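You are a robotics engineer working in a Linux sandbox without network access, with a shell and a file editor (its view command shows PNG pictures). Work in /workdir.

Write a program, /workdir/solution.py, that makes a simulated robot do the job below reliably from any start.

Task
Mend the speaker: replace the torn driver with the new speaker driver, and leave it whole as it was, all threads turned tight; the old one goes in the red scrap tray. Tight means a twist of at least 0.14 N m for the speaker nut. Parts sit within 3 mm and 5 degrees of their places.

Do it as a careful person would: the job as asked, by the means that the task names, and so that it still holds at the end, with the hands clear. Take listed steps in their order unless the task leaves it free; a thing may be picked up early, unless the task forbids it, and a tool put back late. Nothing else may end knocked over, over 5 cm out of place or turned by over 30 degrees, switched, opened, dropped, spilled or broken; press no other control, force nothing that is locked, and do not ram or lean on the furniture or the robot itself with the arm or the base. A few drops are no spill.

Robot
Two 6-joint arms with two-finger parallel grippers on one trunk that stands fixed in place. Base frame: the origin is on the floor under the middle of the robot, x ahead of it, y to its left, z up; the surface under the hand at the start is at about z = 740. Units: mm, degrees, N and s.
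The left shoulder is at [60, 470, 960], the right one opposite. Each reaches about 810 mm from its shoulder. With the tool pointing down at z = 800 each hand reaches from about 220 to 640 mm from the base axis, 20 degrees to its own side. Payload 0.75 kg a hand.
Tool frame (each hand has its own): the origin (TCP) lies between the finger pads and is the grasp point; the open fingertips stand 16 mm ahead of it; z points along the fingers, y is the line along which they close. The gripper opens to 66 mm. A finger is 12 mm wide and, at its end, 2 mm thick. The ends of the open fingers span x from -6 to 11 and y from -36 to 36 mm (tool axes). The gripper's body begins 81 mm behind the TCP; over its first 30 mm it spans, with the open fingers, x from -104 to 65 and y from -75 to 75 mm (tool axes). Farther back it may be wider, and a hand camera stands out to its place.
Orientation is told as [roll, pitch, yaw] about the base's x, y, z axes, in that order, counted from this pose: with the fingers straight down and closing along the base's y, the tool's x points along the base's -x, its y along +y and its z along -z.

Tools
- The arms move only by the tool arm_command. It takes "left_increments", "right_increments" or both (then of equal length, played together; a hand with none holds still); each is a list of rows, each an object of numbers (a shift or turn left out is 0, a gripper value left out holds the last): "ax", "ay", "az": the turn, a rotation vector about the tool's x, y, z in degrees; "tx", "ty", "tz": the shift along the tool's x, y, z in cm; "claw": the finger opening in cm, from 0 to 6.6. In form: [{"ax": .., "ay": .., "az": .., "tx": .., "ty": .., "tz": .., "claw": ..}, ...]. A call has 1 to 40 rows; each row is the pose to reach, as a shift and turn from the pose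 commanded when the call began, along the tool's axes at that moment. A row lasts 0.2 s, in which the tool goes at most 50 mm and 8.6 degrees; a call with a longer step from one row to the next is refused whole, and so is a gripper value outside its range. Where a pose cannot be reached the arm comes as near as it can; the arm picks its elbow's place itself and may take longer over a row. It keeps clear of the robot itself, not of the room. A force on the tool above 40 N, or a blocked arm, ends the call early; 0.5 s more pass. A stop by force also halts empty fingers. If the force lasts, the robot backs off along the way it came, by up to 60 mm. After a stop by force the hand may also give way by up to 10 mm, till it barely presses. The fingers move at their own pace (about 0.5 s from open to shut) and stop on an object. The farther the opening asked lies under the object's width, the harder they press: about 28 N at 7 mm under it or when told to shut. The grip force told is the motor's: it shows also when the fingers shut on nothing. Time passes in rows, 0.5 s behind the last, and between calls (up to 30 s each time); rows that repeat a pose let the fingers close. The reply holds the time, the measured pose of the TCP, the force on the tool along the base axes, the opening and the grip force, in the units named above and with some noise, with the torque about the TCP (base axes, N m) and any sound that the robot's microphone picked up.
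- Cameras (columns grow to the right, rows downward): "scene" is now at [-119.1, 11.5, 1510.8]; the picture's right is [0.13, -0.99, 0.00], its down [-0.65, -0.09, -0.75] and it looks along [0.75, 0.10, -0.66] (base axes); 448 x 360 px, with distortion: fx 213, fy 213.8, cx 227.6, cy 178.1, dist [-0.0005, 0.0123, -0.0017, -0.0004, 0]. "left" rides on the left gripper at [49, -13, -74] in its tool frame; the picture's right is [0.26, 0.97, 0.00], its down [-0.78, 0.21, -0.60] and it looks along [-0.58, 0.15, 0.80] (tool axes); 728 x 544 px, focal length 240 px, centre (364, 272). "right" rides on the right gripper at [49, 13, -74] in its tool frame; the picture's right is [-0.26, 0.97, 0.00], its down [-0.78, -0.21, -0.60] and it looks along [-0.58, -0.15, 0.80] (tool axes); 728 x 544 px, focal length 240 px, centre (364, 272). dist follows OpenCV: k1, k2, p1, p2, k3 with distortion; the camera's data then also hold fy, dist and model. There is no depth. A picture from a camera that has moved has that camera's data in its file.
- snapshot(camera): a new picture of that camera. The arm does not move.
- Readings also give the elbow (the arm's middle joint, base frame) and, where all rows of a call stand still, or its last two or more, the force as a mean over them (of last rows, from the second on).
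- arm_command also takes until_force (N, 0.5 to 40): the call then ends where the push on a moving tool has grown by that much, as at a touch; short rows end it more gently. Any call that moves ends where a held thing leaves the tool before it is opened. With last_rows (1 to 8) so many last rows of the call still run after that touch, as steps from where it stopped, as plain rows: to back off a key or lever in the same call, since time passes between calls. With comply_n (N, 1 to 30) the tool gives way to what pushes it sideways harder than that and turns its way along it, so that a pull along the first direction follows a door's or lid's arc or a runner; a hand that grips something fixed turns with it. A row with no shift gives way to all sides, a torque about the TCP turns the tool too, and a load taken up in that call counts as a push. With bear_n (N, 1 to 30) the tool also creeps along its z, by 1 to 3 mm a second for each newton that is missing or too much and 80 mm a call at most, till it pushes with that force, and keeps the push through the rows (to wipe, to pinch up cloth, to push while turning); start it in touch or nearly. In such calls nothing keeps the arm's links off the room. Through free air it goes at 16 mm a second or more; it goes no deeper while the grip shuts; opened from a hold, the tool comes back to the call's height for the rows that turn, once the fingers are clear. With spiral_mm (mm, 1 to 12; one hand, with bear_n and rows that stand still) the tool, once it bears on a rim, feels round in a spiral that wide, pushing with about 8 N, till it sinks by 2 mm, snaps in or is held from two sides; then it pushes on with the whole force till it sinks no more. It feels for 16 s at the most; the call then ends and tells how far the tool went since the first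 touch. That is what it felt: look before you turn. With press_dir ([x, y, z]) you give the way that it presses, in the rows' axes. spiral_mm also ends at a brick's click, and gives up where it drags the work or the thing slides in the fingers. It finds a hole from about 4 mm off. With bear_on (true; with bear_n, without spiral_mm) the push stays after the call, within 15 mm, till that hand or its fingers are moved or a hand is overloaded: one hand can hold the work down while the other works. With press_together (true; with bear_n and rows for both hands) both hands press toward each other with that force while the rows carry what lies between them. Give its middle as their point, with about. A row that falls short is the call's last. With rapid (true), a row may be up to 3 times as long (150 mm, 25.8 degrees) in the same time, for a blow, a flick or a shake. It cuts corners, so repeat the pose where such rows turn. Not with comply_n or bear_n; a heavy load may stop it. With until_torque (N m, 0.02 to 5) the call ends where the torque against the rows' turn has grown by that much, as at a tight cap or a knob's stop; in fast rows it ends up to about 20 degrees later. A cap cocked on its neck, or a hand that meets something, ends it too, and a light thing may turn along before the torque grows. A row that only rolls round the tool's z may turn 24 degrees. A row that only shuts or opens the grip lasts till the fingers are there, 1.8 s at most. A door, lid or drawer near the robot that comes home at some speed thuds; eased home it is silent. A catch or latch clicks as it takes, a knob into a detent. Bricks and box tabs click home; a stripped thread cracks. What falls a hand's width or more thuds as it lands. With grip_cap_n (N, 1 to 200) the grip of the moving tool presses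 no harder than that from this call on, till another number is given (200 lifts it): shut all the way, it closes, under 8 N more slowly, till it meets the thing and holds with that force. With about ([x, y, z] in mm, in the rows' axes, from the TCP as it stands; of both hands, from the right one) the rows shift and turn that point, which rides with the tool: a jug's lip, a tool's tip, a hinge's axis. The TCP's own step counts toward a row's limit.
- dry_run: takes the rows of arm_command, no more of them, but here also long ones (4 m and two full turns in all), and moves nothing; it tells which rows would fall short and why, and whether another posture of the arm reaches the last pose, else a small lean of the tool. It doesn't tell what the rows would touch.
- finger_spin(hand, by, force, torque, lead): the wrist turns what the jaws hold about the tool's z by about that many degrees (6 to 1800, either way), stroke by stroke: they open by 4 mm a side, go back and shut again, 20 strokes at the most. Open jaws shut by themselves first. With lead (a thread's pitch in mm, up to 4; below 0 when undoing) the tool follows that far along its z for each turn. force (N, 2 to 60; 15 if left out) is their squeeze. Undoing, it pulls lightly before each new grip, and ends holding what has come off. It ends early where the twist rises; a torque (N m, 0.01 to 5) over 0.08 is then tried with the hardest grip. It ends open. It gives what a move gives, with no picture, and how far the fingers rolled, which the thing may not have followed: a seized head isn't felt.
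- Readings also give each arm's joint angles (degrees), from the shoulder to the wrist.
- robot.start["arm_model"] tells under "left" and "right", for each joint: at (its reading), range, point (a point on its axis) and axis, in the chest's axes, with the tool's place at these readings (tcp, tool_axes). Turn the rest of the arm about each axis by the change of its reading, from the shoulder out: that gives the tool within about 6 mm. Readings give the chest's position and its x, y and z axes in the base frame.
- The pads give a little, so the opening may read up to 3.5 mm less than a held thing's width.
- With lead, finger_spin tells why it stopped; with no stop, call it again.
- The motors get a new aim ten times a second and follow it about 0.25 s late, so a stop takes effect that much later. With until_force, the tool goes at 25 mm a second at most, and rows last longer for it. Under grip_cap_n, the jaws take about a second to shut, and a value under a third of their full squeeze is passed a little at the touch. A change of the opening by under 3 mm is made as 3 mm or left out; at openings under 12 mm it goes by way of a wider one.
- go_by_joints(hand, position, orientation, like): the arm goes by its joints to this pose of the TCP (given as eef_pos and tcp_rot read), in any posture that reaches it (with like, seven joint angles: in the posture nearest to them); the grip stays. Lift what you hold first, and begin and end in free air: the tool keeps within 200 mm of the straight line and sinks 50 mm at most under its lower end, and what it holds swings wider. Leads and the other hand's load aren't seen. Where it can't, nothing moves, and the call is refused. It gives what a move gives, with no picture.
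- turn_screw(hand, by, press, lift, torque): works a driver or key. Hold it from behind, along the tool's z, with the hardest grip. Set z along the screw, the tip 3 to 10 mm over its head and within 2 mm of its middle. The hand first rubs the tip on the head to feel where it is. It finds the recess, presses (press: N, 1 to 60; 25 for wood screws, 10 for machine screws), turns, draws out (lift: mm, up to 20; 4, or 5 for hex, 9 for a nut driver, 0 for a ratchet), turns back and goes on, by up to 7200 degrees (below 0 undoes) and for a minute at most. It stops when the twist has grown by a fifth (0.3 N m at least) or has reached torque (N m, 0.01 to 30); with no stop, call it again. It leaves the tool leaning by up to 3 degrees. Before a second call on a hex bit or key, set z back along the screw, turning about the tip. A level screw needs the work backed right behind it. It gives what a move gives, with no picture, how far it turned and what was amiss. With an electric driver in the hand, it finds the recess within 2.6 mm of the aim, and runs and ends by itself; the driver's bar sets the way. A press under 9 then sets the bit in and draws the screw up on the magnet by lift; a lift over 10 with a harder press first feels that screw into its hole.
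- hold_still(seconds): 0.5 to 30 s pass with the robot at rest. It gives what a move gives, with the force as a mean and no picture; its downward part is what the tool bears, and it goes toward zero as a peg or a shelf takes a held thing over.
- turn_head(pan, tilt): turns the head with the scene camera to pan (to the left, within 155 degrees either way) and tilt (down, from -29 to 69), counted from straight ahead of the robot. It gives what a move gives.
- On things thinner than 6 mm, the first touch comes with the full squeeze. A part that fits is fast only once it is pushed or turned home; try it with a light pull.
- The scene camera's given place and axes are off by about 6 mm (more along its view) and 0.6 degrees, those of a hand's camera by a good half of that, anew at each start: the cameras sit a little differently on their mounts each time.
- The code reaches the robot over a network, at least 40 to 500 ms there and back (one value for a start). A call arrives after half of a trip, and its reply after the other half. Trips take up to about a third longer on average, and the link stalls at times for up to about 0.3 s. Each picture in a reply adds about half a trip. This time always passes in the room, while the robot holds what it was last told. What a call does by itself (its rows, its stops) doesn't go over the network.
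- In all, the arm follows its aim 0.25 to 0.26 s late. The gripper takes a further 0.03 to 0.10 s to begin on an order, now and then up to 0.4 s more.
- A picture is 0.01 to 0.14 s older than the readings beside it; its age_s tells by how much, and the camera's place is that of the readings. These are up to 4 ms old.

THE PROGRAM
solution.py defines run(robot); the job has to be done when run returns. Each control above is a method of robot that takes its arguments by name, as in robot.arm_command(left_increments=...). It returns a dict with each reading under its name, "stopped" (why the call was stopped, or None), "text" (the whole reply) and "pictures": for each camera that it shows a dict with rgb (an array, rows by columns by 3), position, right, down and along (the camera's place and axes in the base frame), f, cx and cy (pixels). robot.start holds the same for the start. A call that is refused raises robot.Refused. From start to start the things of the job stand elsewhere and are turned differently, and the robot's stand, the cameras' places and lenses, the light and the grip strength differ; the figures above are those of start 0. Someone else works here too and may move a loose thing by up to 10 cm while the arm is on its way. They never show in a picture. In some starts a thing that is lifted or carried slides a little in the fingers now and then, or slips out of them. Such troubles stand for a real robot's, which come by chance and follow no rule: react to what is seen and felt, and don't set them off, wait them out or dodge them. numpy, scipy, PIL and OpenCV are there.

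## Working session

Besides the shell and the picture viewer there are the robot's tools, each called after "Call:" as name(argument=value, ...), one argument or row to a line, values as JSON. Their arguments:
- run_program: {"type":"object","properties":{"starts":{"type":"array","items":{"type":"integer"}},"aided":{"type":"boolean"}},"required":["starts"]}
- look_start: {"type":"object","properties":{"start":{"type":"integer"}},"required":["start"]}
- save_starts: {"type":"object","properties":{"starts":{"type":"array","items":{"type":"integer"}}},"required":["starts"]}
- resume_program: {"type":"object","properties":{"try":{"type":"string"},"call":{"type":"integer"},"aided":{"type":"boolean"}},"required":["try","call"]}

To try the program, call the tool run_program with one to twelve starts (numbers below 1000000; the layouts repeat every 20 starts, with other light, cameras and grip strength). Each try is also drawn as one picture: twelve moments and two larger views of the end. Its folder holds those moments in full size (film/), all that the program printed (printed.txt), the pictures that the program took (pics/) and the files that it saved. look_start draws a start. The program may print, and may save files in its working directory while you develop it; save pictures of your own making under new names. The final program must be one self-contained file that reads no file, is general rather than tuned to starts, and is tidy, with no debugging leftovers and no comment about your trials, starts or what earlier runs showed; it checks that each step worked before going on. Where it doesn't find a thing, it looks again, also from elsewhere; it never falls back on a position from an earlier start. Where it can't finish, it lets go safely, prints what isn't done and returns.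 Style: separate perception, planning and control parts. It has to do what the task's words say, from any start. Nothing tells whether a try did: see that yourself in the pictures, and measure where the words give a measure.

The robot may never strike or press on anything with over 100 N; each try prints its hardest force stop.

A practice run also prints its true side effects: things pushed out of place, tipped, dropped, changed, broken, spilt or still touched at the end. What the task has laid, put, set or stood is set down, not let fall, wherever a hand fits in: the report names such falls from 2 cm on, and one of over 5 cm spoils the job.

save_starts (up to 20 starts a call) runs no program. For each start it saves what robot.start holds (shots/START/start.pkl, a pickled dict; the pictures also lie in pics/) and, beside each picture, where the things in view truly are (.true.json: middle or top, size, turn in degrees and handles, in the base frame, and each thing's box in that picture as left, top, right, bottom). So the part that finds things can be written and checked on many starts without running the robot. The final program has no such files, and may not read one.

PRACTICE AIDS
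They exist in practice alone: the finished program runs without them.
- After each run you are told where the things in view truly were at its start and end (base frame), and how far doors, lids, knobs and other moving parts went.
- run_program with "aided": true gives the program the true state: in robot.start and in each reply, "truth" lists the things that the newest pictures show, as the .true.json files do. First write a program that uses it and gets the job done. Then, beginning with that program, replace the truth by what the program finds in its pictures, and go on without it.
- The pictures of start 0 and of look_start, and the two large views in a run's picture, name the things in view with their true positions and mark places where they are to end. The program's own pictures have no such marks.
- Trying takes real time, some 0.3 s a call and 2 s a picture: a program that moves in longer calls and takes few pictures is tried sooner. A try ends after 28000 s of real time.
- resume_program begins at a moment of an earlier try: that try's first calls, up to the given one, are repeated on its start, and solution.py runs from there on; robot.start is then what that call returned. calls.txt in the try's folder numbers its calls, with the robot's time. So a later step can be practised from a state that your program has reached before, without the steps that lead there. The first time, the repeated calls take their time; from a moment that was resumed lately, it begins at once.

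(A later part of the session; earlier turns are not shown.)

```bash
cd /workdir && cat src/30_plan.py
```

```text
# =============================================================================
# Planning: where things go
# =============================================================================

WORK_PLACE = (355.0, 95.0)      # both hands reach the speaker here
RELAY_PLACE = (330.0, 20.0)     # and small parts about here
CELL = 5.0


class Bench:
    """Where there is room on the board, from a view of the scene camera."""

    def __init__(self, view, kit):
        self.kit = kit
        x, y = np.meshgrid(np.arange(200, 680, CELL), np.arange(-330, 600, CELL), indexing="ij")
        self.cells = np.dstack([x, y, np.full(x.shape, BOARD)])
        green = cv2.medianBlur(np.uint8(view.layer_at(self.cells, SOLID) < 0.5), 5)
        _, labels, stats, _ = cv2.connectedComponentsWithStats(green)
        if len(stats) < 2:
            raise Trouble("the work board was not found")
        green = labels == 1 + stats[1:, cv2.CC_STAT_AREA].argmax()
        board = cv2.fillConvexPoly(np.zeros(x.shape, np.uint8), cv2.convexHull(np.argwhere(green)[:, ::-1].astype(np.int32)), 1)
        self.board = board
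        hidden = ~view.shows(self.cells.reshape(-1, 3), kit.screens(kit.tray)).reshape(x.shape)
        free = cv2.morphologyEx(np.uint8(green | hidden), cv2.MORPH_CLOSE, np.ones((15, 15), np.uint8)) & board
        self.free = free & np.roll(free, -6, axis=0)    # keeps off what stands at the back
        self.taken = cv2.morphologyEx(board - self.free, cv2.MORPH_OPEN, np.ones((9, 9), np.uint8))

    def level(self, point):
        """The height at which a thing lies that has come down at this point."""
        distances = np.linalg.norm(self.cells[..., :2] - point[:2], axis=2)
        return BOARD if self.board.flat[distances.argmin()] else TABLE + TRAY_FLOOR / 2

    def crowds(self, points):
        """Does any of these points lie over what stands on the board for good?"""
        index = np.clip((points - self.cells[0, 0])[:, :2] // CELL, 0, np.subtract(self.taken.shape, 1)).astype(int)
        return self.taken[index[:, 0], index[:, 1]].any()

    def covered(self, footprints):
        """The cells under any of these things at these poses."""
        cover = np.zeros(self.free.shape, bool)
        for thing, pose in footprints:
            cover |= (np.abs(pose.local(self.cells)[..., :2]) <= thing.half + CELL / 2).all(axis=2)
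        return np.uint8(cover)

    def place(self, thing, near, usable, footprints=(), shape=None):
        """The free place for a thing, as it lies or in another shape, that is nearest to a point and passes a test; or None."""
        cover, shape = self.covered(self.kit.footprints(thing) + list(footprints)), shape or thing.shape
        places = []
        for rank, yaw in enumerate((90.0, -90.0 if thing.swing else 0.0)):
            half = shape.half[::-1] if yaw else shape.half
            snug, roomy, apart = (np.ones(2 * np.ceil((half + extra) / CELL).astype(int) + 1, np.uint8) for extra in (3, 14, 22))
            fits = cv2.erode(self.free, snug, borderValue=0) > cv2.dilate(cover, apart)
            costs = np.linalg.norm(self.cells[..., :2] - near, axis=2) + 40 * rank
            costs += (120 if shape.round else 25) * (1 - cv2.erode(self.free, roomy, borderValue=0))
            places += [(costs[i, j], yaw, *self.cells[i, j]) for i, j in 2 * np.argwhere(fits[::2, ::2])]
        poses = (Pose.level(point, yaw) for _, yaw, *point in sorted(places))
        return next((pose for pose in poses if usable(pose)), None)

    def work_place(self, footprints=(), usable=lambda pose: True):
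        """Where the speaker is worked on: on the board, clear of these footprints and near where both hands reach."""
        cover = cv2.dilate(self.covered(footprints), np.ones((17, 41), np.uint8))
        fits = cv2.erode(self.free, np.ones((15, 39), np.uint8), borderValue=0) > cover
        for point in sorted(self.cells[fits], key=lambda point: np.linalg.norm(point[:2] - WORK_PLACE)):
            if usable(Pose.level(point, 90.0)):
                return Pose.level(point, 90.0)
        raise Trouble("there is no room on the work board")


def berth(thing):
    """Footprints that keep other things far enough from a thing for the fingers to get round it."""
    ends = (-45, 0, 45) if thing.round else (0,)
    return [(thing, thing.pose @ Pose((x, y, 0))) for x in ends for y in (-45, 0, 45)]


def touches(thing, footprints, margin=10.0):
    """Does a round thing stand within margin of any of these things at these poses?"""
    return any(other.solid.gaps(pose, thing.pose.p + UP) < thing.half[0] + margin for other, pose in footprints)


def work_footprints(kit, work):
    """What has to be clear for opening the speaker: its place and the lane of the hand that holds it down."""
    return [(kit.speaker, work @ Pose((x, y, 0))) for x, y in ((5, -17), (5, 17), (-85, -17), (-85, 17))]


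def gateway(kit, hand, start, goal, height):
    """The poses by which a carried part leaves or nears the speaker's flank, so that it is over the speaker only briefly."""
    speaker = kit.speaker
    if hand.held is None or speaker.pose is None:
        return []
    inner, outer = sorted((start, goal), key=lambda pose: np.abs(speaker.pose.local(pose.p)[:2] / speaker.half).max())
    inside, outside = speaker.pose.local([inner.p, outer.p])
    if (np.abs(inside[:2]) > speaker.half).any() or abs(outside[0] - inside[0]) < 25:
        return []
    flank = speaker.half[1] + hand.held.half[1] + 8
    gates = [Pose(speaker.pose.apply([inside[0], y, height - speaker.pose.p[2]]), inner.R) for y in (flank, -flank)]
    return [min(gates, key=lambda gate: np.linalg.norm(gate.p - outer.p) + 5 * np.linalg.norm(hand.within_reach(gate).p - gate.p))]


def skyline(kit, start, end):
    """The height of what stands near the way between two points."""
    way = np.linspace(start, end, 20)
    tops = [thing.pose.p[2] + thing.height for thing in kit.standing()
            if thing.solid.gaps(thing.pose, way * [1, 1, 0] + UP * (thing.pose.p[2] + 1)).min() < 130]
    return max(tops + [BOARD])


# =============================================================================
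# Planning: how things are gripped
# =============================================================================

OPEN = 66.0
STRETCH = 596.0     # the longest safe way from shoulder to wrist
TRUNK = 160.0       # the hands keep ahead of this x
FINGERTIP = 16.0    # how far ahead of the TCP the fingers end
PAD = 3.0           # the middle of the pads, along the tool's x
BODY_POINTS = np.array([(x, y, -81) for x in np.linspace(-104, 65, 8) for y in np.linspace(-75, 75, 7)]
                       + [(x, y, z) for x in (-104, 65) for y in (-75, -25, 25, 75) for z in (-115, -150)]
                       + [(x, y, -68) for x in (35, 62) for y in (-25, 0, 25)])


def grip_pose(thing, spin=0.0, lean=0.0):
    """The tool's pose in the frame of a thing that it grips."""
    aside = PAD * np.cos(np.radians(lean)) + 10 * np.sin(np.radians(lean))
    return tool_pose(UP * thing.tip_z, spin, lean) @ Pose((-aside, 0, -FINGERTIP))


def opening_for(thing):
    return min(OPEN, thing.width + 16.0)


def headroom(thing, grip):
    """How far over this grip the fingertips are clear of the thing."""
    return thing.height - grip.p[2] + FINGERTIP + 9


def hand_points(thing):
    """Points on the gripper, in the tool's frame, with its fingers opened for this thing."""
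    corners = np.minimum(np.vstack(FINGER_PARTS), 42) + [0, opening_for(thing) / 2, 0]
    points = ((corners[:, None] + corners[None]) / 2).reshape(-1, 3)
    return np.vstack([BODY_POINTS, points, points * MIRROR])


def neighbour(kit, thing):
    """The movable thing that comes nearest to a hand that grips this one, if it is near enough to be in the way."""
    spins = range(0, 360, 45 if thing.round else 180)
    points = np.vstack([(thing.pose @ grip_pose(thing, spin)).apply(hand_points(thing)) for spin in spins])
    gaps = {other: other.solid.gaps(other.pose, points).min() for other in kit.standing(thing, kit.tray)}
    return min((other for other in gaps if gaps[other] < 20), key=gaps.get, default=None)


def grip_effort(kit, hand, thing, place, grip, margin=6.0):
    """How far the wrist has to roll for a grip on a thing at a place; infinite if it cannot be done with a margin."""
    tool = place @ grip
    if max(np.linalg.norm(hand.chain.wrist(tool.raised(rise))) for rise in (0, 70)) > STRETCH - margin:
        return np.inf
    points = tool.apply(hand_points(thing))
    if points[:, 0].min() < TRUNK or points[:len(BODY_POINTS), 2].min() < BOARD + 6:
        return np.inf
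    obstacles = [other for other in kit.standing(thing, kit.tray) if other.solid.gaps(other.pose, place.p + UP) > 0]
    if (hand.held is not thing and thing.solid.gaps(place, tool.apply(BODY_POINTS)).min() < 3
            or any(other.solid.gaps(other.pose, points).min() < max(3, margin - 4) for other in obstacles)):
        return np.inf
    q = hand.chain.posture(tool)
    return abs(q[5]) if hand.chain.slack(q) > 5 and q[4] > 15 else np.inf


class Carry:
    """A plan to take a thing somewhere: the hand, its grip in the thing's frame, the place
    to go to, and by how much more a round thing is turned on the way."""

    def __init__(self, hand, thing, grip, target, spin=0.0):
        self.hand, self.thing, self.grip, self.target, self.spin = hand, thing, grip, target, spin


def plan_carry(kit, hand, thing, target, into_speaker=False):
    """A carry of a thing by this hand to a target, or None.

    On the speaker the hand stands upright, with its camera looking along it.
    """
    source = kit.where(thing)
    spins = range(0, 360, 30) if thing.round else (0, 180)
    leans = (0,) if into_speaker else (0, 15, 25, 33, 42, 50) if thing.round else (0, 10, -10, 20, -20)
    for lean in leans:
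        take, give = ({spin: grip_effort(kit, hand, thing, place, grip_pose(thing, spin, lean))
                       for spin in ((0,) if fixed else spins)}
                      for place, fixed in ((source, thing.seated), (target, into_speaker)))
        effort, first, last = min(((take[a] + give[b], a, b) for a in take for b in give if thing.round or a == b))
        if np.isfinite(effort):
            return Carry(hand, thing, grip_pose(thing, first, lean), target, last - first)
    return None


def can_take(kit, hand, thing, place, margin=6.0):
    """Could this hand, standing upright, pick the thing up from that place?"""
    spins = range(0, 360, 45) if thing.round else (0,)
    return any(np.isfinite(grip_effort(kit, hand, thing, place, grip_pose(thing, spin), margin)) for spin in spins)


def can_work(kit, hand, place):
    """Could this hand turn both nuts of a speaker at that place?"""
    return all(np.isfinite(grip_effort(kit, hand, nut, place @ nut.seat, grip_pose(nut), 15.0)) for nut in kit.nuts)


def can_put(kit, hand, thing, place):
    """Could this hand bring the thing to that place?"""
    if hand.held is thing:
        return np.isfinite(grip_effort(kit, hand, thing, place, hand.hold.inverse(), 0.0))
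    if hand.held or kit.where(thing) is None or np.linalg.norm(place.p - hand.chain.shoulder) > 730:
        return False
    return plan_carry(kit, hand, thing, place) is not None


def can_lean(bench, hand, thing, place, grip, margin=6.0):
    """Has the hand reach and room for this slanting grip on a thing at that place?"""
    return (not bench.crowds((place @ grip).apply(BODY_POINTS))
            and np.isfinite(grip_effort(bench.kit, hand, thing, place, grip, margin)))


def swing_grips(bench, hand, thing, place, margin=6.0):
    """The grips, slanting by about half the swing, from which a thing that lies tipped at a place could be swung.

    Each comes with the turn about the upright under which the thing, lying the same, is swung.
    """
    for spin, middle in ((180, 5), (180, 15), (180, -5), (0, 5)):
        grip = grip_pose(thing, spin, middle + thing.swing * (-0.5 if spin else 0.5))
        for yaw in np.arange(0, 360, 45 if thing.round else thing.period):
            if can_lean(bench, hand, thing, place.spun(yaw), grip, margin):
                yield grip, Pose.level((0, 0, 0), yaw)


def plan_swing(bench, hands, thing):
    """A carry that swings a tipped thing onto its next shape, and the free place where it will then stand; or None."""
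    points = thing.outline.points @ turn([0, thing.swing, 0]).T
    landing = Pose(-np.r_[(points.min(axis=0) + points.max(axis=0))[:2] / 2, points[:, 2].min()], turn([0, thing.swing, 0]))
    for hand in sorted(hands, key=lambda hand: np.linalg.norm(hand.chain.shoulder - thing.pose.p)):
        for grip, turned in swing_grips(bench, hand, thing, thing.pose):
            place = bench.place(thing, thing.pose.p[:2], lambda pose: can_lean(bench, hand, thing, pose @ landing, grip), shape=thing.then)
            if place:
                return Carry(hand, thing, turned @ grip, place @ landing @ turned.inverse()), place.spun(thing.veer)
    return None


def plan_handing(bench, hands, thing, taker, near, footprints=()):
    """A hand and a free place for it to put a thing, from where the taker can pick it up; or None."""
    kit = bench.kit

    def suits(pose):
        return any(swing_grips(bench, taker, thing, pose, 13.0)) if thing.swing else can_take(kit, taker, thing, pose, 13.0)

    for giver in sorted(hands, key=lambda hand: np.linalg.norm(hand.chain.shoulder[:2] - near)):
        if giver.held is thing or kit.where(thing) and can_put(kit, giver, thing, kit.where(thing)):
            place = bench.place(thing, near, lambda pose: suits(pose) and can_put(kit, giver, thing, pose), footprints)
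            if place:
                return giver, place
    return None


def viewpoint(hand, point, rise, spin=0.0):
    """A pose from which a hand's camera has a point in sight, about rise mm under the fingers."""
    way = (point - hand.chain.shoulder) * [1, 1, 0]
    distance = np.linalg.norm(way)
    back = distance - np.clip(distance, 240.0, 500.0)
    heading = np.degrees(np.arctan2(way[1], way[0]))
    return tool_pose(point - back * unit(way) + UP * rise, heading + spin * (back == 0),
                     np.degrees(np.arctan2(back, rise + 75.0)))


def gripped_pose(thing, seen):
    """A thing's pose in the tool's frame once the fingers have centred and squared it."""
    up = unit(seen.R[:, 2] * [1, 0, 1])
    side = unit(np.cross(up, seen.R[:, 0]) if thing.round else seen.R[:, 1] * [0, 1, 0])
    return Pose(seen.p * [1, 0, 1], np.c_[np.cross(side, up), side, up])
```

```bash
cd /workdir && cat src/48_repair.py
```

```text
# =============================================================================
# Control: the steps of the repair
# =============================================================================

STROKE = (-135.0, 135.0)        # the last joint's angles between which a nut is turned; rising undoes it
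SNUG, TIGHT = 0.09, 0.18        # twists, in N m, at which a nut has met the plate and is safely tight
SHORT = 0.5                     # how far over the plate brisk turning ends
HOP = 8.0                       # how far the open fingers rise off the plate before they turn back
FEELING = 5.0                   # the push with which a part feels for its seat
STRAY = [40, 55, 9, 9, 9, 18]   # how far the speaker may shift and turn from the work place
NUDGES = np.array([(0, 0), (1, 0), (-1, 0), (0, 1), (0, -1)])


class Repair(Mechanic):
    """Each step brings the speaker one stage on, checks that, and may be called again after a trouble."""

    def __init__(self, robot):
        super().__init__(robot)
        self.home = self.work = None
        self.on_bench = False       # is the speaker to stay at the work place?
        self.leads = {}             # how far each kind of spin has to aim off
        self.drags = []             # the twists read while the nuts turned freely

    def take_stock(self):
        kit = self.kit
        wanted = ((kit.speaker, BOARD), (kit.spare, BOARD), (kit.tray, TABLE))
        for hand in self.hands:
            self.park(hand)
        view = self.sight.overview()
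        for thing, level in wanted:
            self.sight.spot(view, thing, level)
        for thing, level in wanted[:2]:
            self.locate(thing, level)
        self.bench = Bench(view, kit)
        self.work = self.bench.work_place()

    def bring_spare(self, blocked=()):
        """Moves the new driver if it lies on these footprints or, if there is room for it nearer, too far off."""
        spare = self.kit.spare
        if spare.pose is None or touches(spare, blocked) or not can_take(self.kit, self.left, spare, spare.pose):
            plan = plan_handing(self.bench, self.hands, spare, self.left, (spare.pose or self.work).p[:2], blocked)
            if plan:
                self.shift(plan[0], spare, plan[1])
        if spare.pose is None or touches(spare, blocked):
            raise Trouble("the new driver is in the way")

    def carry_speaker(self, target):
        speaker = self.kit.speaker
        able = (hand for hand in self.hands if hand.held is speaker
                or hand.partner.held is not speaker and can_put(self.kit, hand, speaker, target))
        hand = next(able, None)
        if hand is None:
            raise Trouble("the speaker is out of reach")
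        self.shift(hand, speaker, target)
        hand.move(hand.pose.raised(50))
        self.check(hand, speaker)

    def bring_speaker(self):
        speaker = self.kit.speaker
        if speaker.pose:
            self.survey.face(speaker, self.work.yaw)
            self.home = self.home or speaker.pose
            self.bring_spare(work_footprints(self.kit, self.work))
        self.carry_speaker(self.work)
        self.on_bench = True

    def keep_speaker(self):
        """Brings the speaker back to the work place if it has strayed from there."""
        speaker = self.kit.speaker
        if self.work and speaker.pose is None and not any(hand.held is speaker for hand in self.hands):
            self.locate(speaker)
        if self.on_bench and (speaker.pose is None or (np.abs(self.work.step_to(speaker.pose)) > STRAY).any()):
            if speaker.pose:
                self.lay_down(work_footprints(self.kit, self.work))
            self.work = self.bench.work_place(self.kit.footprints(speaker))
            self.carry_speaker(self.work)

    def make_way(self, thing):
        """Moves what stands next to a thing that the fingers cannot get round."""
        kit = self.kit
        other = neighbour(kit, thing)
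        if other is kit.speaker and self.on_bench:
            self.work = self.bench.work_place(kit.footprints(other) + berth(thing), lambda pose: can_work(kit, self.left, pose))
            self.carry_speaker(self.work)
        elif other and other is not kit.speaker:
            self.hand_on(other, self.left, other.pose.p[:2], berth(thing))
        else:
            self.locate(thing, thing.pose.p[2])

    def return_speaker(self):
        self.on_bench = False
        self.carry_speaker(self.home)

    def set_aside(self, part, offset):
        """Puts a part that has come off on a free place, near one given in the speaker's frame."""
        if part.perch or any(hand.held is part for hand in self.hands):
            self.hand_on(part, self.left, self.kit.speaker.pose.apply([*offset, 0])[:2])

    def remove_grille(self):
        if self.kit.grille.seated:
            self.pull_grille()
        self.set_aside(self.kit.grille, (0, -110))

    def pull_grille(self):
        """The right hand holds the speaker down by its end, while the left pulls harder and harder."""
        kit, left, right = self.kit, self.left, self.right
        holding, pulling = tool_pose((-48, 0, 29), 0, 55), grip_pose(kit.grille, 0, -22)
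        before = holding @ Pose((0, 0, -80))
        if not self.glance(right, kit.speaker):
            raise Strayed(kit.speaker)
        self.hover(left, kit.grille, pulling)
        self.cross(right, kit.speaker.pose @ tool_pose((-165, 0, 135), 0, 45), OPEN)
        self.check(right, kit.speaker)
        right.move(kit.speaker.pose @ before)
        self.survey.distrust(right)
        self.check(right, kit.speaker)
        right.settle(kit.speaker.pose @ before)
        try:
            right.reach(kit.speaker.pose @ holding, pace=10.0)
            right.grip(0)
            right.bear(-8.0)
            if abs(right.opening - kit.speaker.width) > 4:
                raise Trouble("the fingers did not get the speaker")
            self.survey.loosen(kit.speaker, 4.0)
            self.aim(left, kit.grille, pulling)
            self.close_on(left, kit.grille, pulling)
            start = left.pose
            for pull in np.arange(5.0, 34.0, 2.0):
                if -right.lift < min(pull + 2, 24) and right.force[2] < 28:
                    right.bear(max(right.lift - 6, -25))
                left.bear(pull, 2)
                if not self.link.latched or left.pose.p[2] > start.p[2] + 9:
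                    break
            else:
                self.let_go(left, kit.grille)
                raise Trouble("the grille did not come off")
            kit.set_seated(kit.grille, False)
            self.link.latched = False
            left.lift = kit.grille.weight
            left.glide(start.raised(52), 8.0)
        finally:
            right.bear(0.0)
            right.grip(OPEN)
            right.reach(kit.speaker.pose @ before, kit.speaker.pose @ before.shifted((-40, 0, 40)), pace=15.0)
            self.survey.loosen(kit.speaker, 3.0)
        self.park(right)

    def nut_centre(self, nut):
        """Where the pads belong on the nut that is between them."""
        return np.r_[self.left.pads[:2], (self.kit.where(nut) @ grip_pose(nut)).p[2]]

    def overshoot(self, nut):
        """How far the pads stand above their place on the nut."""
        return self.left.pads[2] - self.nut_centre(nut)[2]

    def check_pinch(self, nut, highest=5.0):
        if not (-3 < self.left.opening - nut.width < 3 and -5 < self.overshoot(nut) < highest):
            self.leave_nut(nut)
            self.confirm(nut)
            raise Trouble("the fingers did not hold the nut")

    def whirl(self, kind, centre, angle, **options):
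        """Spins the tool round a point, aiming off by what spins of this kind have missed it by."""
        hand, lead = self.left, self.leads.get(kind, np.zeros(3))
        free = hand.spin(centre + lead, angle, **options)
        if free:
            self.leads[kind] = np.clip(lead + 0.6 * (centre - hand.pads) * [1, 1, hand.opening > 30], -7, 7)
        return free

    def regrip(self, nut, angle):
        """Takes a new grip on a nut, with the last joint at this angle.

        A grip across the last one brings the nut to the middle of the pads.
        """
        hand, centre = self.left, self.nut_centre(nut)
        hand.lift = 0.0
        rising = hand.led([hand.over(centre + UP * HOP * share, hand.q[5]) for share in (0.5, 1.0)])
        hand.send([hand.over(centre, hand.q[5])] * 2 + rising, nut.width + 22)
        for hop in (HOP, 0.0, 0.0):
            self.whirl((nut, "open", round((angle - hand.q[5]) / 200)), centre, angle, hop=hop)
            note("   XERR", (hand.pose.local(centre) - [PAD, 0, 0]).round(1))  # DBG
            if (np.abs(hand.pose.local(centre) - [PAD, 0, 0]) < [1.8, 4.0, 2.5]).all():
                break
        hand.grip(0)
        self.check_pinch(nut)

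    def screw(self, nut, by, pace=None, rest=0, **options):
        """Turns the gripped nut out (or in) by this many degrees, briskly or at a pace; False if it grew stiff."""
        hand, start, centre = self.left, self.left.q[5], self.nut_centre(nut)
        hand.lift = -3.0 if pace else -2.0 * (by < 0)
        free = (hand.roll(centre, start + by, pace, rest, **options) if pace else
                self.whirl((nut, "shut", round(by / 200)), centre, start + by, **options))
        nut.proud = float(np.clip(nut.proud + PITCH * (hand.q[5] - start) / 360, -0.5, THREAD))
        note("   proud", round(nut.proud, 2), "twist", round(hand.twist, 2))  # DBG
        self.check_pinch(nut, 20.0 if by > 0 else 5.0)      # a nut that comes free rises with the hand
        return free

    def pinch_nut(self, nut):
        """Lowers the fingers round a nut on its stud and grips it twice, crosswise."""
        hand = self.left
        self.hover(hand, nut, grip_pose(nut))
        hand.glide(self.kit.where(nut) @ grip_pose(nut), 4.0, 8)
        hand.grip(0)
        self.check_pinch(nut)
        self.regrip(nut, hand.q[5] - np.copysign(90, hand.q[5]))

    def follow_nut(self, nut):
        """The speaker has gone along with the gripped nut, and may have turned round it."""
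        speaker, centre = self.kit.speaker, self.nut_centre(nut)
        speaker.pose = speaker.pose.shifted((centre - self.kit.where(nut).p) * [1, 1, 0])
        self.survey.swing(speaker, centre, 8.0)
        self.survey.loosen(speaker, 2.0)

    def leave_nut(self, nut):
        self.follow_nut(nut)
        self.let_go(self.left, nut)

    def comes_up(self):
        """Tries with a light pull whether the gripped nut is free; if not, the hand eases off again."""
        hand, start = self.left, self.left.pose
        for lift in (4.0, 6.5):
            hand.glide(start, lift=lift)
            rise, pull = hand.pose.p[2] - start.p[2], -hand.force[2]
            note("PULL", round(rise, 1), hand.force)  # DBG
            if rise > max(2.2, 1.7 * pull - 1.2):
                return True
            if pull > 2.6:
                break
        hand.glide(start, calming=6, lift=0.0)
        return False

    def take_nut(self, nut):
        self.follow_nut(nut)
        self.left.held, self.left.hold = nut, grip_pose(nut).inverse()
        self.take_up(self.left, 22.0)

    def undo_nut(self, nut):
        """A nut that has left its thread may bind on the stud, so the turning ends soon after that."""
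        stroke = STROKE[1] - STROKE[0]
        self.pinch_nut(nut)
        self.screw(nut, np.clip(STROKE[1] - self.left.q[5], 30, 90), 6.0)
        for _ in range(16):
            remaining = (THREAD + 0.25 - nut.proud) * 360 / PITCH
            self.regrip(nut, STROKE[0])
            if remaining > stroke:
                self.screw(nut, stroke)
                if self.overshoot(nut) > 4 and self.comes_up():
                    return self.take_nut(nut)
                continue
            for by in (remaining, stroke - remaining):
                self.screw(nut, by, until_torque=SNUG + 0.03)
                if self.comes_up():
                    return self.take_nut(nut)
        self.leave_nut(nut)
        raise Trouble("a nut did not come free")

    def remove_nut(self, nut):
        if nut.seated:
            self.undo_nut(nut)
            self.check(self.left, self.kit.speaker)
        self.set_aside(nut, (nut.seat.p[0], 88))

    def remove_plate(self):
        plate = self.kit.plate
        if plate.seated:
            self.pick(Carry(self.left, plate, grip_pose(plate), None))
        self.set_aside(plate, (200, -60))

    def find_torn(self):
        kit, hand = self.kit, self.left
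        for x, rise in ((-20, 130), (0, 110), (-40, 150), (20, 120)):
            self.travel(hand, kit.speaker.pose @ tool_pose((x, 0, rise)), OPEN)
            view = self.sight.view(hand)
            well = self.sight.observe(hand, view, kit.speaker) and self.sight.torn_well(hand, view)
            if well:
                return kit.set_well(well)
        raise Trouble("the torn driver was not found")

    def scrap_torn(self):
        kit, hand = self.kit, self.right
        if not hand.held:
            self.locate(kit.tray, TABLE)
        self.fetch(hand, kit.torn, kit.tray.pose.raised(TRAY_FLOOR))
        self.survey.loosen(kit.tray, 2.0)
        self.travel(hand, kit.tray.pose.raised(TRAY_FLOOR + 90) @ hand.hold.inverse())
        self.check(hand, kit.tray)
        self.put(hand, kit.tray.pose.raised(TRAY_FLOOR))
        hand.move(hand.within_reach(hand.pose.raised(45)), opening=OPEN)
        self.check(hand, kit.torn)
        if np.linalg.norm((kit.torn.pose.p - kit.tray.pose.p)[:2]) > 25:
            raise Trouble("the torn driver does not lie in the tray")

    def align(self, part, rise):
        """Looks at the speaker and the held part together; returns the tool's pose with the part seated."""
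        kit, hand = self.kit, self.left

        def goal():
            return kit.speaker.pose @ part.seat.raised(part.proud) @ hand.hold.inverse()

        self.survey.loosen(kit.speaker, 1.0)
        side = np.copysign(1, kit.speaker.pose.local(hand.pose.p)[1])
        flank = kit.speaker.half[1] + part.half[1]
        asides = (0, 0) if part.round else side * (flank + np.array((23, 5) if side > 0 else (48, 20)))
        for second, aside in enumerate(asides):
            spot = hand.within_reach(goal().raised(rise).shifted(kit.speaker.pose.R[:, 1] * aside))
            if np.linalg.norm(spot.p - hand.pose.p) < 45 and hand.pose.p[2] > spot.p[2] - 6:
                hand.move(spot)
            else:
                self.travel(hand, spot)
            if second or part.round:
                hand.glide(spot, 8.0)
            view = self.sight.view(hand)
            if self.sight.inspect(hand, view) and hand.overlap < 3.5 and not part.round:
                self.lay_down()
                raise Trouble(f"the {part.name} has slid to the fingertips")
            if not self.sight.observe(hand, view, kit.speaker) and not second:
                raise Strayed(kit.speaker)
        return goal()

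    def lean_on(self, part, goal, ledge, nudge):
        """Brings the held part to just over a ledge, nudged aside, and lets it bear down there."""
        self.left.lift = part.weight
        self.left.glide(goal.shifted(self.kit.speaker.pose.R @ [*nudge, ledge + 1]), 2.5, 6, part.weight - FEELING)
        note("STAGE", ledge, nudge, goal.step_to(self.left.pose).round(1), self.left.force, truth_now(self, part))  # DBG

    def feel_in(self, part, goal, ledge):
        """Presses the held part on a ledge over its seat, here and round about, till it sinks past it."""
        for nudge in NUDGES:
            self.lean_on(part, goal, ledge, 2.0 * nudge)
            if self.left.pose.p[2] < goal.p[2] + ledge - min(3.0, 0.55 * ledge):
                return True
        return False

    def bed(self, part, goal):
        """Takes the held part the rest of its way; the grille is pressed, here and round about, till it snaps in."""
        if part is not self.kit.grille:
            self.left.glide(goal, 2.5, 6)
            return True
        for nudge in NUDGES:
            self.lean_on(part, goal, DECK - SEAM, 3.0 * nudge)
            if self.press_home(self.left):
                return True
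        return False

    def insert(self, part, ledges):
        """Lowers the held part onto its seat; ledges are the heights over it at which it may catch."""
        hand = self.left
        clear = max(ledges[0], STUD_TOP - part.seat.p[2] - part.proud) + 8
        for _ in range(3):
            goal = self.align(part, clear)
            if not part.round:
                hand.move(hand.pose.raised(12), goal.raised(clear + 12), goal.raised(clear), pace=20.0)
            hand.settle(goal.raised(ledges[0] + 6))
            if all(self.feel_in(part, goal, ledge) for ledge in ledges) and self.bed(part, goal):
                return
            hand.lift = part.weight
            hand.glide(goal.raised(clear), 4.0, 8)
        self.lay_down()
        part.fallen = True
        raise Trouble(f"the {part.name} did not go onto its seat")

    def fit(self, part, ledges):
        """Takes a part from the board and lowers it into its place in the speaker."""
        self.fetch(self.left, part, self.kit.speaker.pose @ part.seat.raised(part.proud), True)
        self.insert(part, ledges)

    def leave(self, part):
        self.kit.set_seated(part, True)
        self.survey.loosen(self.kit.speaker, 1.5)
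        self.let_go(self.left, part)

    def confirm(self, part):
        """Looks whether a part sits in its place in the speaker."""
        kit, hand, seat = self.kit, self.left, self.kit.where(part)
        for rise, back in ((30, 0), (55, -25)):
            self.travel(hand, seat @ grip_pose(part).shifted((back, 0, rise)), OPEN)
            view = self.sight.view(hand)
            pose = self.sight.observe(hand, view, kit.speaker) and self.sight.lodged(hand, view, part)
            if pose:
                kit.lodge(part, pose)
                break
        else:
            self.search(part, seat)
        if not part.seated:
            raise Trouble(f"the {part.name} does not sit in its place")

    def fit_spare(self):
        spare = self.kit.spare
        if not spare.seated:
            self.fit(spare, (DECK - DRIVER_SEAT, 6))
            self.leave(spare)
        self.confirm(spare)

    def fit_plate(self):
        plate = self.kit.plate
        if not plate.seated:
            self.fit(plate, (STUD_TOP - PLATE_SEAT, 6))
            self.leave(plate)
        self.confirm(plate)

    def start_nut(self, nut):
        """Sets a nut on its stud and turns it in till it holds."""
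        hand = self.left
        nut.proud = THREAD
        self.fit(nut, (STUD_TOP - NUT_SEAT - THREAD,))
        start = hand.q[5]
        hand.lift = -2.0
        hand.spin(hand.pads, STROKE[0])
        if self.comes_up():
            raise Trouble("a nut did not catch its thread")
        self.kit.set_seated(nut, True)
        nut.proud -= PITCH * (start - STROKE[0]) / 360
        hand.held = None

    def run_down(self, nut):
        """Turns a nut in briskly, till it stands just short of the plate."""
        self.pinch_nut(nut) if nut.seated else self.start_nut(nut)
        for _ in range(14):
            if nut.proud < SHORT + 0.05:
                break
            self.regrip(nut, STROKE[1])
            if self.screw(nut, max(STROKE[0] - STROKE[1], (SHORT - nut.proud) * 360 / PITCH), until_torque=SNUG + 0.03):
                self.drags.append(self.left.twist)
            elif nut.proud < SHORT + 1:
                break

    def place_nut(self, nut):
        """The plate would tip under one nut alone, so the first one is left just short of it."""
        self.run_down(nut)
        self.leave_nut(nut)

    def wring(self, nut):
        """Turns the gripped nut on in small steps, reading the twist after each; returns the greatest."""
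        drag, twists, peak, stiff = np.clip(np.median(self.drags or [0.08]), 0.04, 0.14), [], 0.0, 0
        while peak < TIGHT and stiff < 11 and self.left.q[5] > STROKE[0] - 20:
            self.screw(nut, -5.0, 3.0, 4)
            twists.append(self.left.twist - drag)
            peak = max(peak, sum(twists[-3:]) / 3)
            stiff += peak > SNUG
            if len(twists) > 7 and peak < SNUG / 2:
                break
        note("WRING", round(drag, 3), np.round(twists, 2), round(peak, 3))  # DBG
        return peak

    def tighten_nut(self, nut):
        self.run_down(nut)
        wanted = TIGHT
        for _ in range(9):
            self.regrip(nut, STROKE[1])
            if not self.screw(nut, -190, 6.0, until_torque=SNUG):
                peak = self.wring(nut)
                if peak >= wanted:
                    print(f"A nut is turned tight with {peak:.2f} N m.")
                    return self.leave_nut(nut)
                wanted = max(wanted - 0.015 * (peak > SNUG), 0.15)
        if self.comes_up():
            self.take_nut(nut)
        else:
            self.leave_nut(nut)
        raise Trouble("a nut did not grow tight")

    def press_home(self, hand):
        """Pushes harder and harder; tells whether the grille has snapped in."""
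        start = hand.pose
        for push in np.arange(6.0, 36.0, 2.0):
            if self.link.latched or hand.force[2] > 34.5 or hand.pose.p[2] < start.p[2] - 9:
                break
            hand.bear(-push, 2)
        hand.bear(0.0)
        return self.link.latched

    def latch_grille(self):
        """If the grille sits loose on the speaker, presses on it with the fingertips."""
        if self.link.latched:
            return
        speaker = self.kit.speaker
        carry = next(filter(None, (plan_carry(self.kit, hand, speaker, speaker.pose) for hand in self.hands)), None)
        if carry is None:
            raise Trouble("the speaker is out of reach")
        hand = carry.hand
        self.hover(hand, speaker, carry.grip)
        hand.grip(20.0)
        top = (speaker.pose @ carry.grip).raised(speaker.height - speaker.tip_z)
        hand.glide(top, 2.5, 6, -FEELING)
        self.press_home(hand)
        hand.reach(hand.within_reach(top.raised(25)))
        if not self.link.latched:
            raise Trouble("the grille did not snap in")

    def fit_grille(self):
        grille = self.kit.grille
        if grille.seated and not self.link.latched:
            self.pick(Carry(self.left, grille, grip_pose(grille), None))
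        if not grille.seated:
            self.fit(grille, (STUD_TOP - SEAM, NUT_SEAT - SEAM, PLATE_SEAT - SEAM))
            self.leave(grille)
        self.confirm(grille)

    def stand_back(self):
        for hand in self.hands:
            self.park(hand)

    def recover(self, trouble):
        """Makes the hands and the notes on the things fit for another go at a step."""
        self.free_hands()
        if isinstance(trouble, Slipped):
            self.search(trouble.thing, trouble.place)
        elif isinstance(trouble, Strayed):
            self.locate(trouble.thing, trouble.thing.pose.p[2])
        elif isinstance(trouble, Hemmed) and trouble.thing.pose:
            self.make_way(trouble.thing)

    def give_up(self):
        """Sets down what the hands hold and draws them back, as far as that can be done."""
        for action in (self.free_hands, self.lay_down, self.stand_back):
            try:
                action()
            except Exception as trouble:
                print(f"While letting go, {trouble}.")


def steps(repair):
    first, second = repair.kit.nuts
    return [("finding the speaker and the new driver", repair.take_stock),
            ("bringing the speaker within reach of both hands", repair.bring_speaker),
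            ("taking the grille off", repair.remove_grille),
            ("bringing the new driver within reach", repair.bring_spare),
            ("taking the first nut off", lambda: repair.remove_nut(first)),
            ("taking the second nut off", lambda: repair.remove_nut(second)),
            ("taking the clamp plate off", repair.remove_plate),
            ("finding the torn driver", repair.find_torn),
            ("putting the torn driver in the scrap tray", repair.scrap_torn),
            ("fitting the new driver", repair.fit_spare),
            ("fitting the clamp plate", repair.fit_plate),
            ("screwing the first nut on", lambda: repair.place_nut(first)),
            ("screwing the second nut on and tight", lambda: repair.tighten_nut(second)),
            ("screwing the first nut tight", lambda: repair.tighten_nut(first)),
            ("pressing the grille on", repair.fit_grille),
            ("putting the speaker back", repair.return_speaker),
            ("making sure that the grille is latched", repair.latch_grille),
            ("drawing the hands back", repair.stand_back)]


def attempt(repair, step, tries=8):
    """Does a step, again after each trouble; returns the last trouble if it never worked."""
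    trouble = None
    for _ in range(tries):
        try:
            if trouble:
                repair.recover(trouble)
            repair.keep_speaker()
            step()
            return None
        except Exception as caught:     # whatever went wrong, the hands must still let go safely
            trouble = caught
            note("TROUBLE", caught, "" if isinstance(caught, Trouble) else traceback.format_exc())  # DBG
    return trouble


def run(robot):
    robot = Counted(robot)  # DBG
    repair = Repair(robot)
    first, repair = restore(robot, repair)  # DBG
    todo, undone = steps(repair), []
    for index, (name, step) in enumerate(todo):
        if not checkpoint(index, first, name, repair):  # DBG
            continue  # DBG
        trouble = attempt(repair, step)
        if trouble:
            repair.give_up()
            print(f"Gave up {name}, as {trouble}.")
            undone.append(name)
            if step != repair.scrap_torn or repair.kit.torn.seated:     # the rest needs only the empty well
                undone += [later for later, _ in todo[index + 1:]]
                break
    print("Not done: " + "; ".join(undone) + "." if undone else "The speaker is mended and the torn driver lies in the scrap tray.")
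```

```bash
cd /workdir && cat src/44_mechanic.py src/05_debug.py
```

```text
# =============================================================================
# Control: finding, taking and setting down
# =============================================================================

PARKING = {"left": tool_pose((340, 470, 1000)), "right": tool_pose((340, -470, 1000))}
HEAD_TURNS = [(8, 41), (-12, 46), (28, 46), (8, 58)]
TOUR = {"left": [(x, y) for x in (300, 440, 560) for y in (420, 150)],
        "right": [(x, y) for x in (300, 440, 560) for y in (-340, -110)]}


class Mechanic:
    """The two hands, guided by the cameras."""

    def __init__(self, robot):
        self.link, self.kit = Link(robot), Kit()
        self.left, self.right = self.hands = [Hand(self.link, side) for side in ("left", "right")]
        self.left.partner, self.right.partner = self.right, self.left
        self.survey = Survey(self.hands, self.kit.things)
        self.sight = Sight(self.link, self.survey, self.kit)
        self.bench = None

    def nearest(self, point):
        return min(self.hands, key=lambda hand: np.linalg.norm(point - hand.chain.shoulder))

    def cross(self, hand, goal, opening=None):
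        """Goes to a pose, over the things that stand in the way."""
        start = hand.pose
        floor = BOARD if hand.held is self.kit.speaker else BOARD + DRIVER_HEIGHT
        height = max(floor, skyline(self.kit, start.p, goal.p)) + max(hand.hang(start), hand.hang(goal)) + 14
        rise, descent = ([pose.raised(height - pose.p[2])] * int(pose.p[2] < height - 2) for pose in (start, goal))
        corners = rise + gateway(self.kit, hand, start, goal, height) + descent
        direct = np.linalg.norm((goal.p - start.p)[:2]) < 6 and start.R[:, 2] @ goal.R[:, 2] > 0.9
        hand.move(*([] if direct else map(hand.within_reach, corners)), goal, opening=opening)

    def park(self, hand):
        if np.linalg.norm(hand.pose.p - PARKING[hand.side].p) > 40:
            self.cross(hand, PARKING[hand.side])

    def travel(self, hand, goal, opening=None):
        """Goes to a pose, with the other hand out of the way."""
        self.park(hand.partner)
        self.cross(hand, goal, opening)

    def glance(self, hand, thing, rise=160.0, spin=0.0, radius=150.0):
        """Looks for a thing from high over its place."""
        self.travel(hand, viewpoint(hand, thing.pose.p + UP * thing.height / 2, rise, spin), None if hand.held else OPEN)
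        return self.sight.look(hand, thing, radius)

    def locate(self, thing, level=BOARD):
        """Finds a thing afresh: near its last place, else in the scene camera's pictures, else on a tour with the hands."""
        if thing.pose is not None:
            hand, last = self.nearest(thing.pose.p), thing.pose
            for rise, spin in ((160, 0), (200, 90), (200, -90)):
                self.survey.place(thing, last, 30.0)
                if self.glance(hand, thing, rise, spin):
                    return
                thing.fallen = True
        for pan, tilt in HEAD_TURNS if thing.width > 30 else ():
            for hand in self.hands:
                self.park(hand)
            self.link.call("turn_head", pan=pan, tilt=tilt)
            if self.sight.spot(self.sight.overview(), thing, level) and self.glance(self.nearest(thing.pose.p), thing):
                return
        for hand in self.hands:
            for x, y in TOUR[hand.side]:
                self.survey.place(thing, Pose.level((x, y, level), 90.0), 30.0)
                if self.glance(hand, thing, 200.0, radius=200.0):
                    return
        thing.pose = None
        raise Trouble(f"the {thing.name} was not found")

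    def search(self, thing, place):
        """Finds a thing that has got away at this place: on the speaker, or round about."""
        kit, hand = self.kit, self.left
        thing.shape, thing.fallen = thing.shapes[0], True
        kit.set_seated(thing, False)
        if thing.seat and kit.speaker.solid.gaps(kit.speaker.pose, [*place.p[:2], BOARD]) < thing.half[1] + 40:
            self.survey.loosen(kit.speaker, 3.0)
            for x, rise in ((-30, 170), (20, 200)):
                self.travel(hand, kit.speaker.pose @ tool_pose((x, 0, rise)), OPEN)
                view = self.sight.view(hand)
                self.sight.observe(hand, view, kit.speaker, 0)
                pose = self.sight.lodged(hand, view, thing, anywhere=True)
                if pose:
                    return kit.lodge(thing, pose)
        level = self.bench.level(place.p)
        self.survey.place(thing, Pose.level([*place.p[:2], level], place.yaw), 30.0)
        self.locate(thing, level)

    def check(self, hand, thing):
        """Looks at a thing from where the hand is; breaks off the step unless it shows, lying as was thought."""
        shape = thing.shape
        if not self.sight.look(hand, thing):
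            raise Strayed(thing)
        if thing.shape is not shape:
            raise Trouble(f"the {thing.name} lies on another side")

    def hover(self, hand, thing, grip):
        """Brings the open fingers over a thing, to right above this grip on it."""
        anchor, planned = self.kit.anchor(thing), self.kit.where(thing) @ grip
        back = 0 if anchor.round else 30 * unit(planned.R[:, 0] * [1, 1, 0])
        self.survey.loosen(anchor, 1.0)
        self.travel(hand, hand.within_reach(planned.raised(headroom(thing, grip) + 50).shifted(back)), OPEN)
        self.check(hand, anchor)
        if np.abs(planned.step_to(self.kit.where(thing) @ grip)).max() > 35:
            raise Trouble(f"the {anchor.name} has been moved")
        hand.move((self.kit.where(thing) @ grip).raised(headroom(thing, grip)), opening=opening_for(thing))
        self.aim(hand, thing, grip)

    def aim(self, hand, thing, grip):
        """Looks at a thing from just over it and corrects the hand, till it stands right above this grip."""
        anchor = self.kit.anchor(thing)
        for _ in range(3):
            planned = self.kit.where(thing) @ grip
            self.check(hand, anchor)
            goal = self.kit.where(thing) @ grip
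            change = np.abs(planned.step_to(goal)).max()
            if change < 6:
                return hand.settle(goal.raised(headroom(thing, grip)))
            if change > 35:
                break
            hand.move(goal.raised(headroom(thing, grip)))
        raise Trouble(f"the {anchor.name} does not keep its place")

    def close_on(self, hand, thing, grip):
        """Lowers the hovering hand and shuts the fingers on a thing."""
        place, depth = self.kit.where(thing), thing.height - thing.tip_z
        if depth > 20:      # no quivering till the fingertips are past the top
            astride = (place @ grip).raised(depth - 13)
            hand.reach(astride, pace=6.0)
            note("    ASTRIDE", astride.step_to(hand.pose).round(1), (hand.pose.local(astride.p)).round(1))  # DBG
            if hand.pose.p[2] > astride.p[2] + 8:
                raise Trouble(f"a finger has come down on the {thing.name}")
        hand.settle(place @ grip, 2.5, 5.0)
        hand.grip(0)
        if not -5 < hand.opening - thing.width < 3:
            self.let_go(hand, thing)
            raise Trouble(f"the fingers did not get the {thing.name}")
        hand.held, hand.hold = thing, gripped_pose(thing, hand.pose.inverse() @ place)

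    def let_go(self, hand, thing):
        """Opens the fingers and draws them clear of a thing."""
        hand.held, hand.lift = None, 0.0
        hand.send([hand.q] * 2, opening_for(thing))
        hand.reach(hand.pose @ Pose((0, 0, -45)) if thing.fallen else hand.pose.raised(thing.height - thing.tip_z + 14), pace=10.0)

    def take_up(self, hand, rise):
        """Looks how the gripped thing lies in the fingers, and lifts it off its place."""
        thing, start = hand.held, hand.pose
        self.sight.inspect(hand, self.sight.view(hand), standing=True)
        if thing.pose is None:
            self.kit.set_seated(thing, False)
            self.survey.loosen(self.kit.speaker, 1.5)
        else:
            thing.pose, thing.fallen = None, bool(thing.swing)
        hand.lift = thing.weight
        hand.glide(hand.within_reach(start.raised(rise)), 4.0)
        if hand.pose.p[2] < start.p[2] + rise / 2:
            raise Trouble(f"the {thing.name} did not come up")

    def pick(self, carry):
        hand, thing = carry.hand, carry.thing
        self.hover(hand, thing, carry.grip)
        self.close_on(hand, thing, carry.grip)
        hand.hold = hand.hold @ Pose.level((0, 0, 0), -carry.spin)
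        self.take_up(hand, 14.0 if thing.pose else 26.0)

    def put(self, hand, target, swung=None):
        """Sets the held thing down at a target; one that is swung there ends in its next shape at that other pose."""
        thing = hand.held
        self.travel(hand, (target @ hand.hold.inverse()).raised(14))
        self.sight.inspect(hand, self.sight.view(hand))
        hand.reach((target @ hand.hold.inverse()).raised(-4), pace=4.0)
        hand.bear(-1.5)
        if swung:
            thing.shape = thing.then
            self.survey.place(thing, swung, 15.0)
        else:
            self.survey.place(thing, Pose.level([*(hand.pose @ hand.hold).p[:2], target.p[2]], target.yaw), 2.0, hand)
        self.let_go(hand, thing)

    def shift(self, hand, thing, target):
        """Takes a thing to a target with this hand."""
        if hand.held is not thing:
            self.pick(plan_carry(self.kit, hand, thing, target))
        self.put(hand, target)

    def hand_on(self, thing, taker, near, footprints=()):
        """Puts a thing on a free place near a point, where the taker can pick it up."""
        plan = plan_handing(self.bench, self.hands, thing, taker, near, footprints)
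        if plan is None:
            raise Hemmed(thing)
        self.shift(plan[0], thing, plan[1])

    def stand_up(self, thing):
        """Brings a tipped thing back onto its foot, swing by swing; moves it first where there is no room for one."""
        self.lay_down()
        for _ in range(7):
            plan = plan_swing(self.bench, self.hands, thing)
            if plan:
                carry, place = plan
                self.pick(carry)
                self.put(carry.hand, carry.target, place)
                self.locate(thing)
            else:
                self.hand_on(thing, self.nearest(thing.pose.p), thing.pose.p[:2])
            if not thing.swing:
                return
        raise Trouble(f"the {thing.name} could not be stood up")

    def fetch(self, hand, thing, target, into_speaker=False):
        """Gets a thing into a hand, gripped so that it can go to a target; first moves it within reach if need be."""
        if thing not in (hand.held, hand.partner.held) and self.kit.where(thing) is None:
            self.locate(thing)
        if thing.swing:
            self.stand_up(thing)
        if hand.held is thing:
            return
        if hand.partner.held is thing or plan_carry(self.kit, hand, thing, target, into_speaker) is None:
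            self.hand_on(thing, hand, RELAY_PLACE)
        carry = plan_carry(self.kit, hand, thing, target, into_speaker)
        if carry is None:
            raise Hemmed(thing)
        self.pick(carry)

    def free_hands(self):
        """After a trouble, eases both hands off whatever they touch; loose things stay in the fingers."""
        for hand in self.hands:
            if hand.held and hand.held.seated:
                hand.held = None
            hand.lift = hand.held.weight if hand.held else 0.0
            clear = 105 if hand.held is None else 20 if hand.held is self.kit.speaker else STUD_TOP + 8
            if hand.pose.p[2] - hand.hang(hand.pose) < BOARD + clear:
                hand.send([hand.q + hand.sag(hand.q)] * 2, None if hand.held else min(OPEN, max(hand.opening, 22) + 16))
                hand.move(hand.within_reach(hand.pose.raised(30)), pace=15.0)

    def lay_down(self, footprints=()):
        """Puts whatever the hands hold on free places nearby."""
        for hand in self.hands:
            if hand.held:
                place = self.bench.place(hand.held, hand.pose.p[:2], lambda pose: can_put(self.kit, hand, hand.held, pose), footprints)
                if place is None:
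                    raise Trouble(f"there is no place within reach for the {hand.held.name}")
                self.put(hand, place)
import pickle, time, os, traceback
_LOG = open('log.txt', 'w')
_T0 = time.time()
def note(*a):
    print(*a, file=_LOG); _LOG.flush()
def extra(rep):
    return ' | '.join(l.split('; the commanded')[0] for l in rep['text'].split('\n') if not l.startswith(('left_', 'right_', 'chest', 'head pan', 'time:', 'stops so far')) and 'joints allow' not in l)
def things(rep):
    return [(t['name'].replace('speaker ',''), t['centre'], t['yaw'], t['tilt']) for t in rep.get('truth') or [] if 'centre' in t and not any(w in t['name'] for w in ('leaflet', 'board', 'tray'))]
np.set_printoptions(precision=2,suppress=True,linewidth=220)
_N=[0]
def show(view,hand,thing,outline,match,screens,text):
    _N[0]+=1;n=_N[0]
    note(f"SEE {n} {hand.side[0]} {thing.name} n={match.count} share={match.share:.2f} {text}")
    im=view.raw[0]['rgb'][:,:,::-1].copy()
    P,nn,s,f=edge_shifts(view,outline,match.pose,2.5,screens)
    if len(P):
        for q,a,b in zip(view.project(P),f,s): cv2.circle(im,(int(q[0]*8),int(q[1]*8)),9,(0,0,255) if not a else (0,255,0) if abs(b)<1 else (0,200,255),-1,cv2.LINE_AA,3)
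    im=cv2.rotate(im,cv2.ROTATE_180);cv2.putText(im,f"{n} {thing.name} {match.share:.2f}",(5,22),0,0.7,(0,255,255),2)
    cv2.imwrite(f'see{n:03d}.jpg',im,[cv2.IMWRITE_JPEG_QUALITY,80])
def verify(view,hand,thing):
    name={'speaker':'speaker body','grille':'speaker grille','clamp plate':'driver clamp','nut':'speaker nut','new driver':'speaker driver'}.get(thing.name,thing.name)
    T=[t for t in view.raw[2] or [] if t['name']==name and 'centre' in t]
    e=''
    if T:
        t=min(T,key=lambda t:np.linalg.norm(t['centre'][:2]-thing.pose.p[:2]));e=f"err {(thing.pose.p[:2]-t['centre'][:2]).round(1)} {0 if thing.round else wrap(thing.pose.yaw-t['yaw'],180):.1f}"
    note(f"    at {thing.pose.p.round(1)} {thing.pose.yaw:.1f} off {hand.offset.round(1)} {e}")
RESUME=None
STOP=99
_C=[0]
def calls(): return _C[0]
class Counted:
    def __init__(s,r):
        s.r=r;s.start=pickle.load(open(os.path.dirname(RESUME)+'/start.pkl','rb')) if RESUME else r.start;s.Refused=r.Refused
        pickle.dump(s.start,open('start.pkl','wb'))
    def __getattr__(s,k):
        f=getattr(s.r,k)
        def g(**a):
            rep=f(**a);_C[0]+=1;s.last=rep;return rep
        return g
class _P(pickle.Pickler):
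    def persistent_id(s,o):
        if isinstance(o,Counted): return 'robot'
        if isinstance(o,type) and globals().get(o.__name__) is o and o.__module__==Pose.__module__: return o.__name__
        if isinstance(o,Outline):
            for k in ('CLOSED','PLATED','BARE','GRILLE','PLATE','NUT','DRIVER','TORN','TRAY'):
                if globals()[k] is o: return k
def restore(robot,repair):
    if not RESUME: return 0,repair
    class U(pickle.Unpickler):
        def persistent_load(s,k): return robot if k=='robot' else globals()[k]
    i,c,n,r=U(open(RESUME,'rb')).load();_C[0]=c;_N[0]=n
    for k,v in vars(repair).items(): vars(r).setdefault(k,v)
    for a,b in zip(r.kit.things,repair.kit.things):
        k=a.shapes.index(a.shape) if 'shapes' in vars(a) else 0;o=a.outline
        for key in vars(b.shape): vars(a).pop(key,None)
        for key,v in vars(b).items():
            if key in('shapes','weight') or key not in vars(a): setattr(a,key,v)
        a.shape=a.shapes[k]
        if a is r.kit.speaker: a.shape.outline=o
    if r.bench and not hasattr(r.bench,'taken'): r.bench.taken=cv2.morphologyEx(r.bench.board-r.bench.free,cv2.MORPH_OPEN,np.ones((9,9),np.uint8))
    for a,b in zip(r.hands,repair.hands):
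        for k,v in vars(b).items(): vars(a).setdefault(k,v)
    r.left.partner,r.right.partner=r.right,r.left
    r.left.link=r.right.link=r.sight.link=r.link
    return i,r
def checkpoint(i,first,name,repair):
    if i<first or i>STOP: return False
    WATCH[1:]={1:['speaker driver'],2:['speaker grille'],3:['speaker driver'],4:['speaker nut'],5:['speaker nut'],6:['driver clamp'],8:['torn driver'],9:['speaker driver'],10:['driver clamp'],11:['speaker nut','driver clamp'],12:['speaker nut','driver clamp'],13:['speaker nut','driver clamp'],14:['speaker grille'],15:['speaker grille'],16:['speaker grille']}.get(i,[])
    note(f"==== STEP {i} {name} call {calls()} real {time.time()-_T0:.0f} cpu {time.process_time():.0f}")
    with open(f'ck{i:02d}.pkl','wb') as f: _P(f).dump((i,calls(),_N[0],repair))
    return True
TNAME={'speaker':'speaker body','grille':'speaker grille','clamp plate':'driver clamp','nut':'speaker nut','new driver':'speaker driver'}
def truth_now(rep,part):
    T=rep.link.robot.last.get('truth') or []
    B=[t for t in T if t['name']=='speaker body'];P=[t for t in T if t['name']==TNAME.get(part.name,part.name)]
    if not B or not P: return ''
    b=Pose.level([*B[0]['centre'][:2],BOARD],rep.kit.speaker.pose.yaw+wrap(B[0]['yaw']-rep.kit.speaker.pose.yaw,180))
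    P=[(b.local(np.array(t['centre'])-UP*part.height/2)-part.seat.p,t) for t in P]
    d,t=min(P,key=lambda x:np.linalg.norm(x[0]))
    return f"true {d.round(1)} yaw {t['yaw']} tilt {t['tilt']} body {B[0]['centre']} {B[0]['yaw']} {B[0]['tilt']}"

WATCH=['speaker body']
def brief(rep):
    return ' '.join(f"<{t['name'].split()[-1]} {' '.join(str(round(v,1)) for v in t['centre'])} y{t['yaw']} t{t['tilt']}>" for t in rep.get('truth') or [] if t['name'] in WATCH and 'centre' in t)
```

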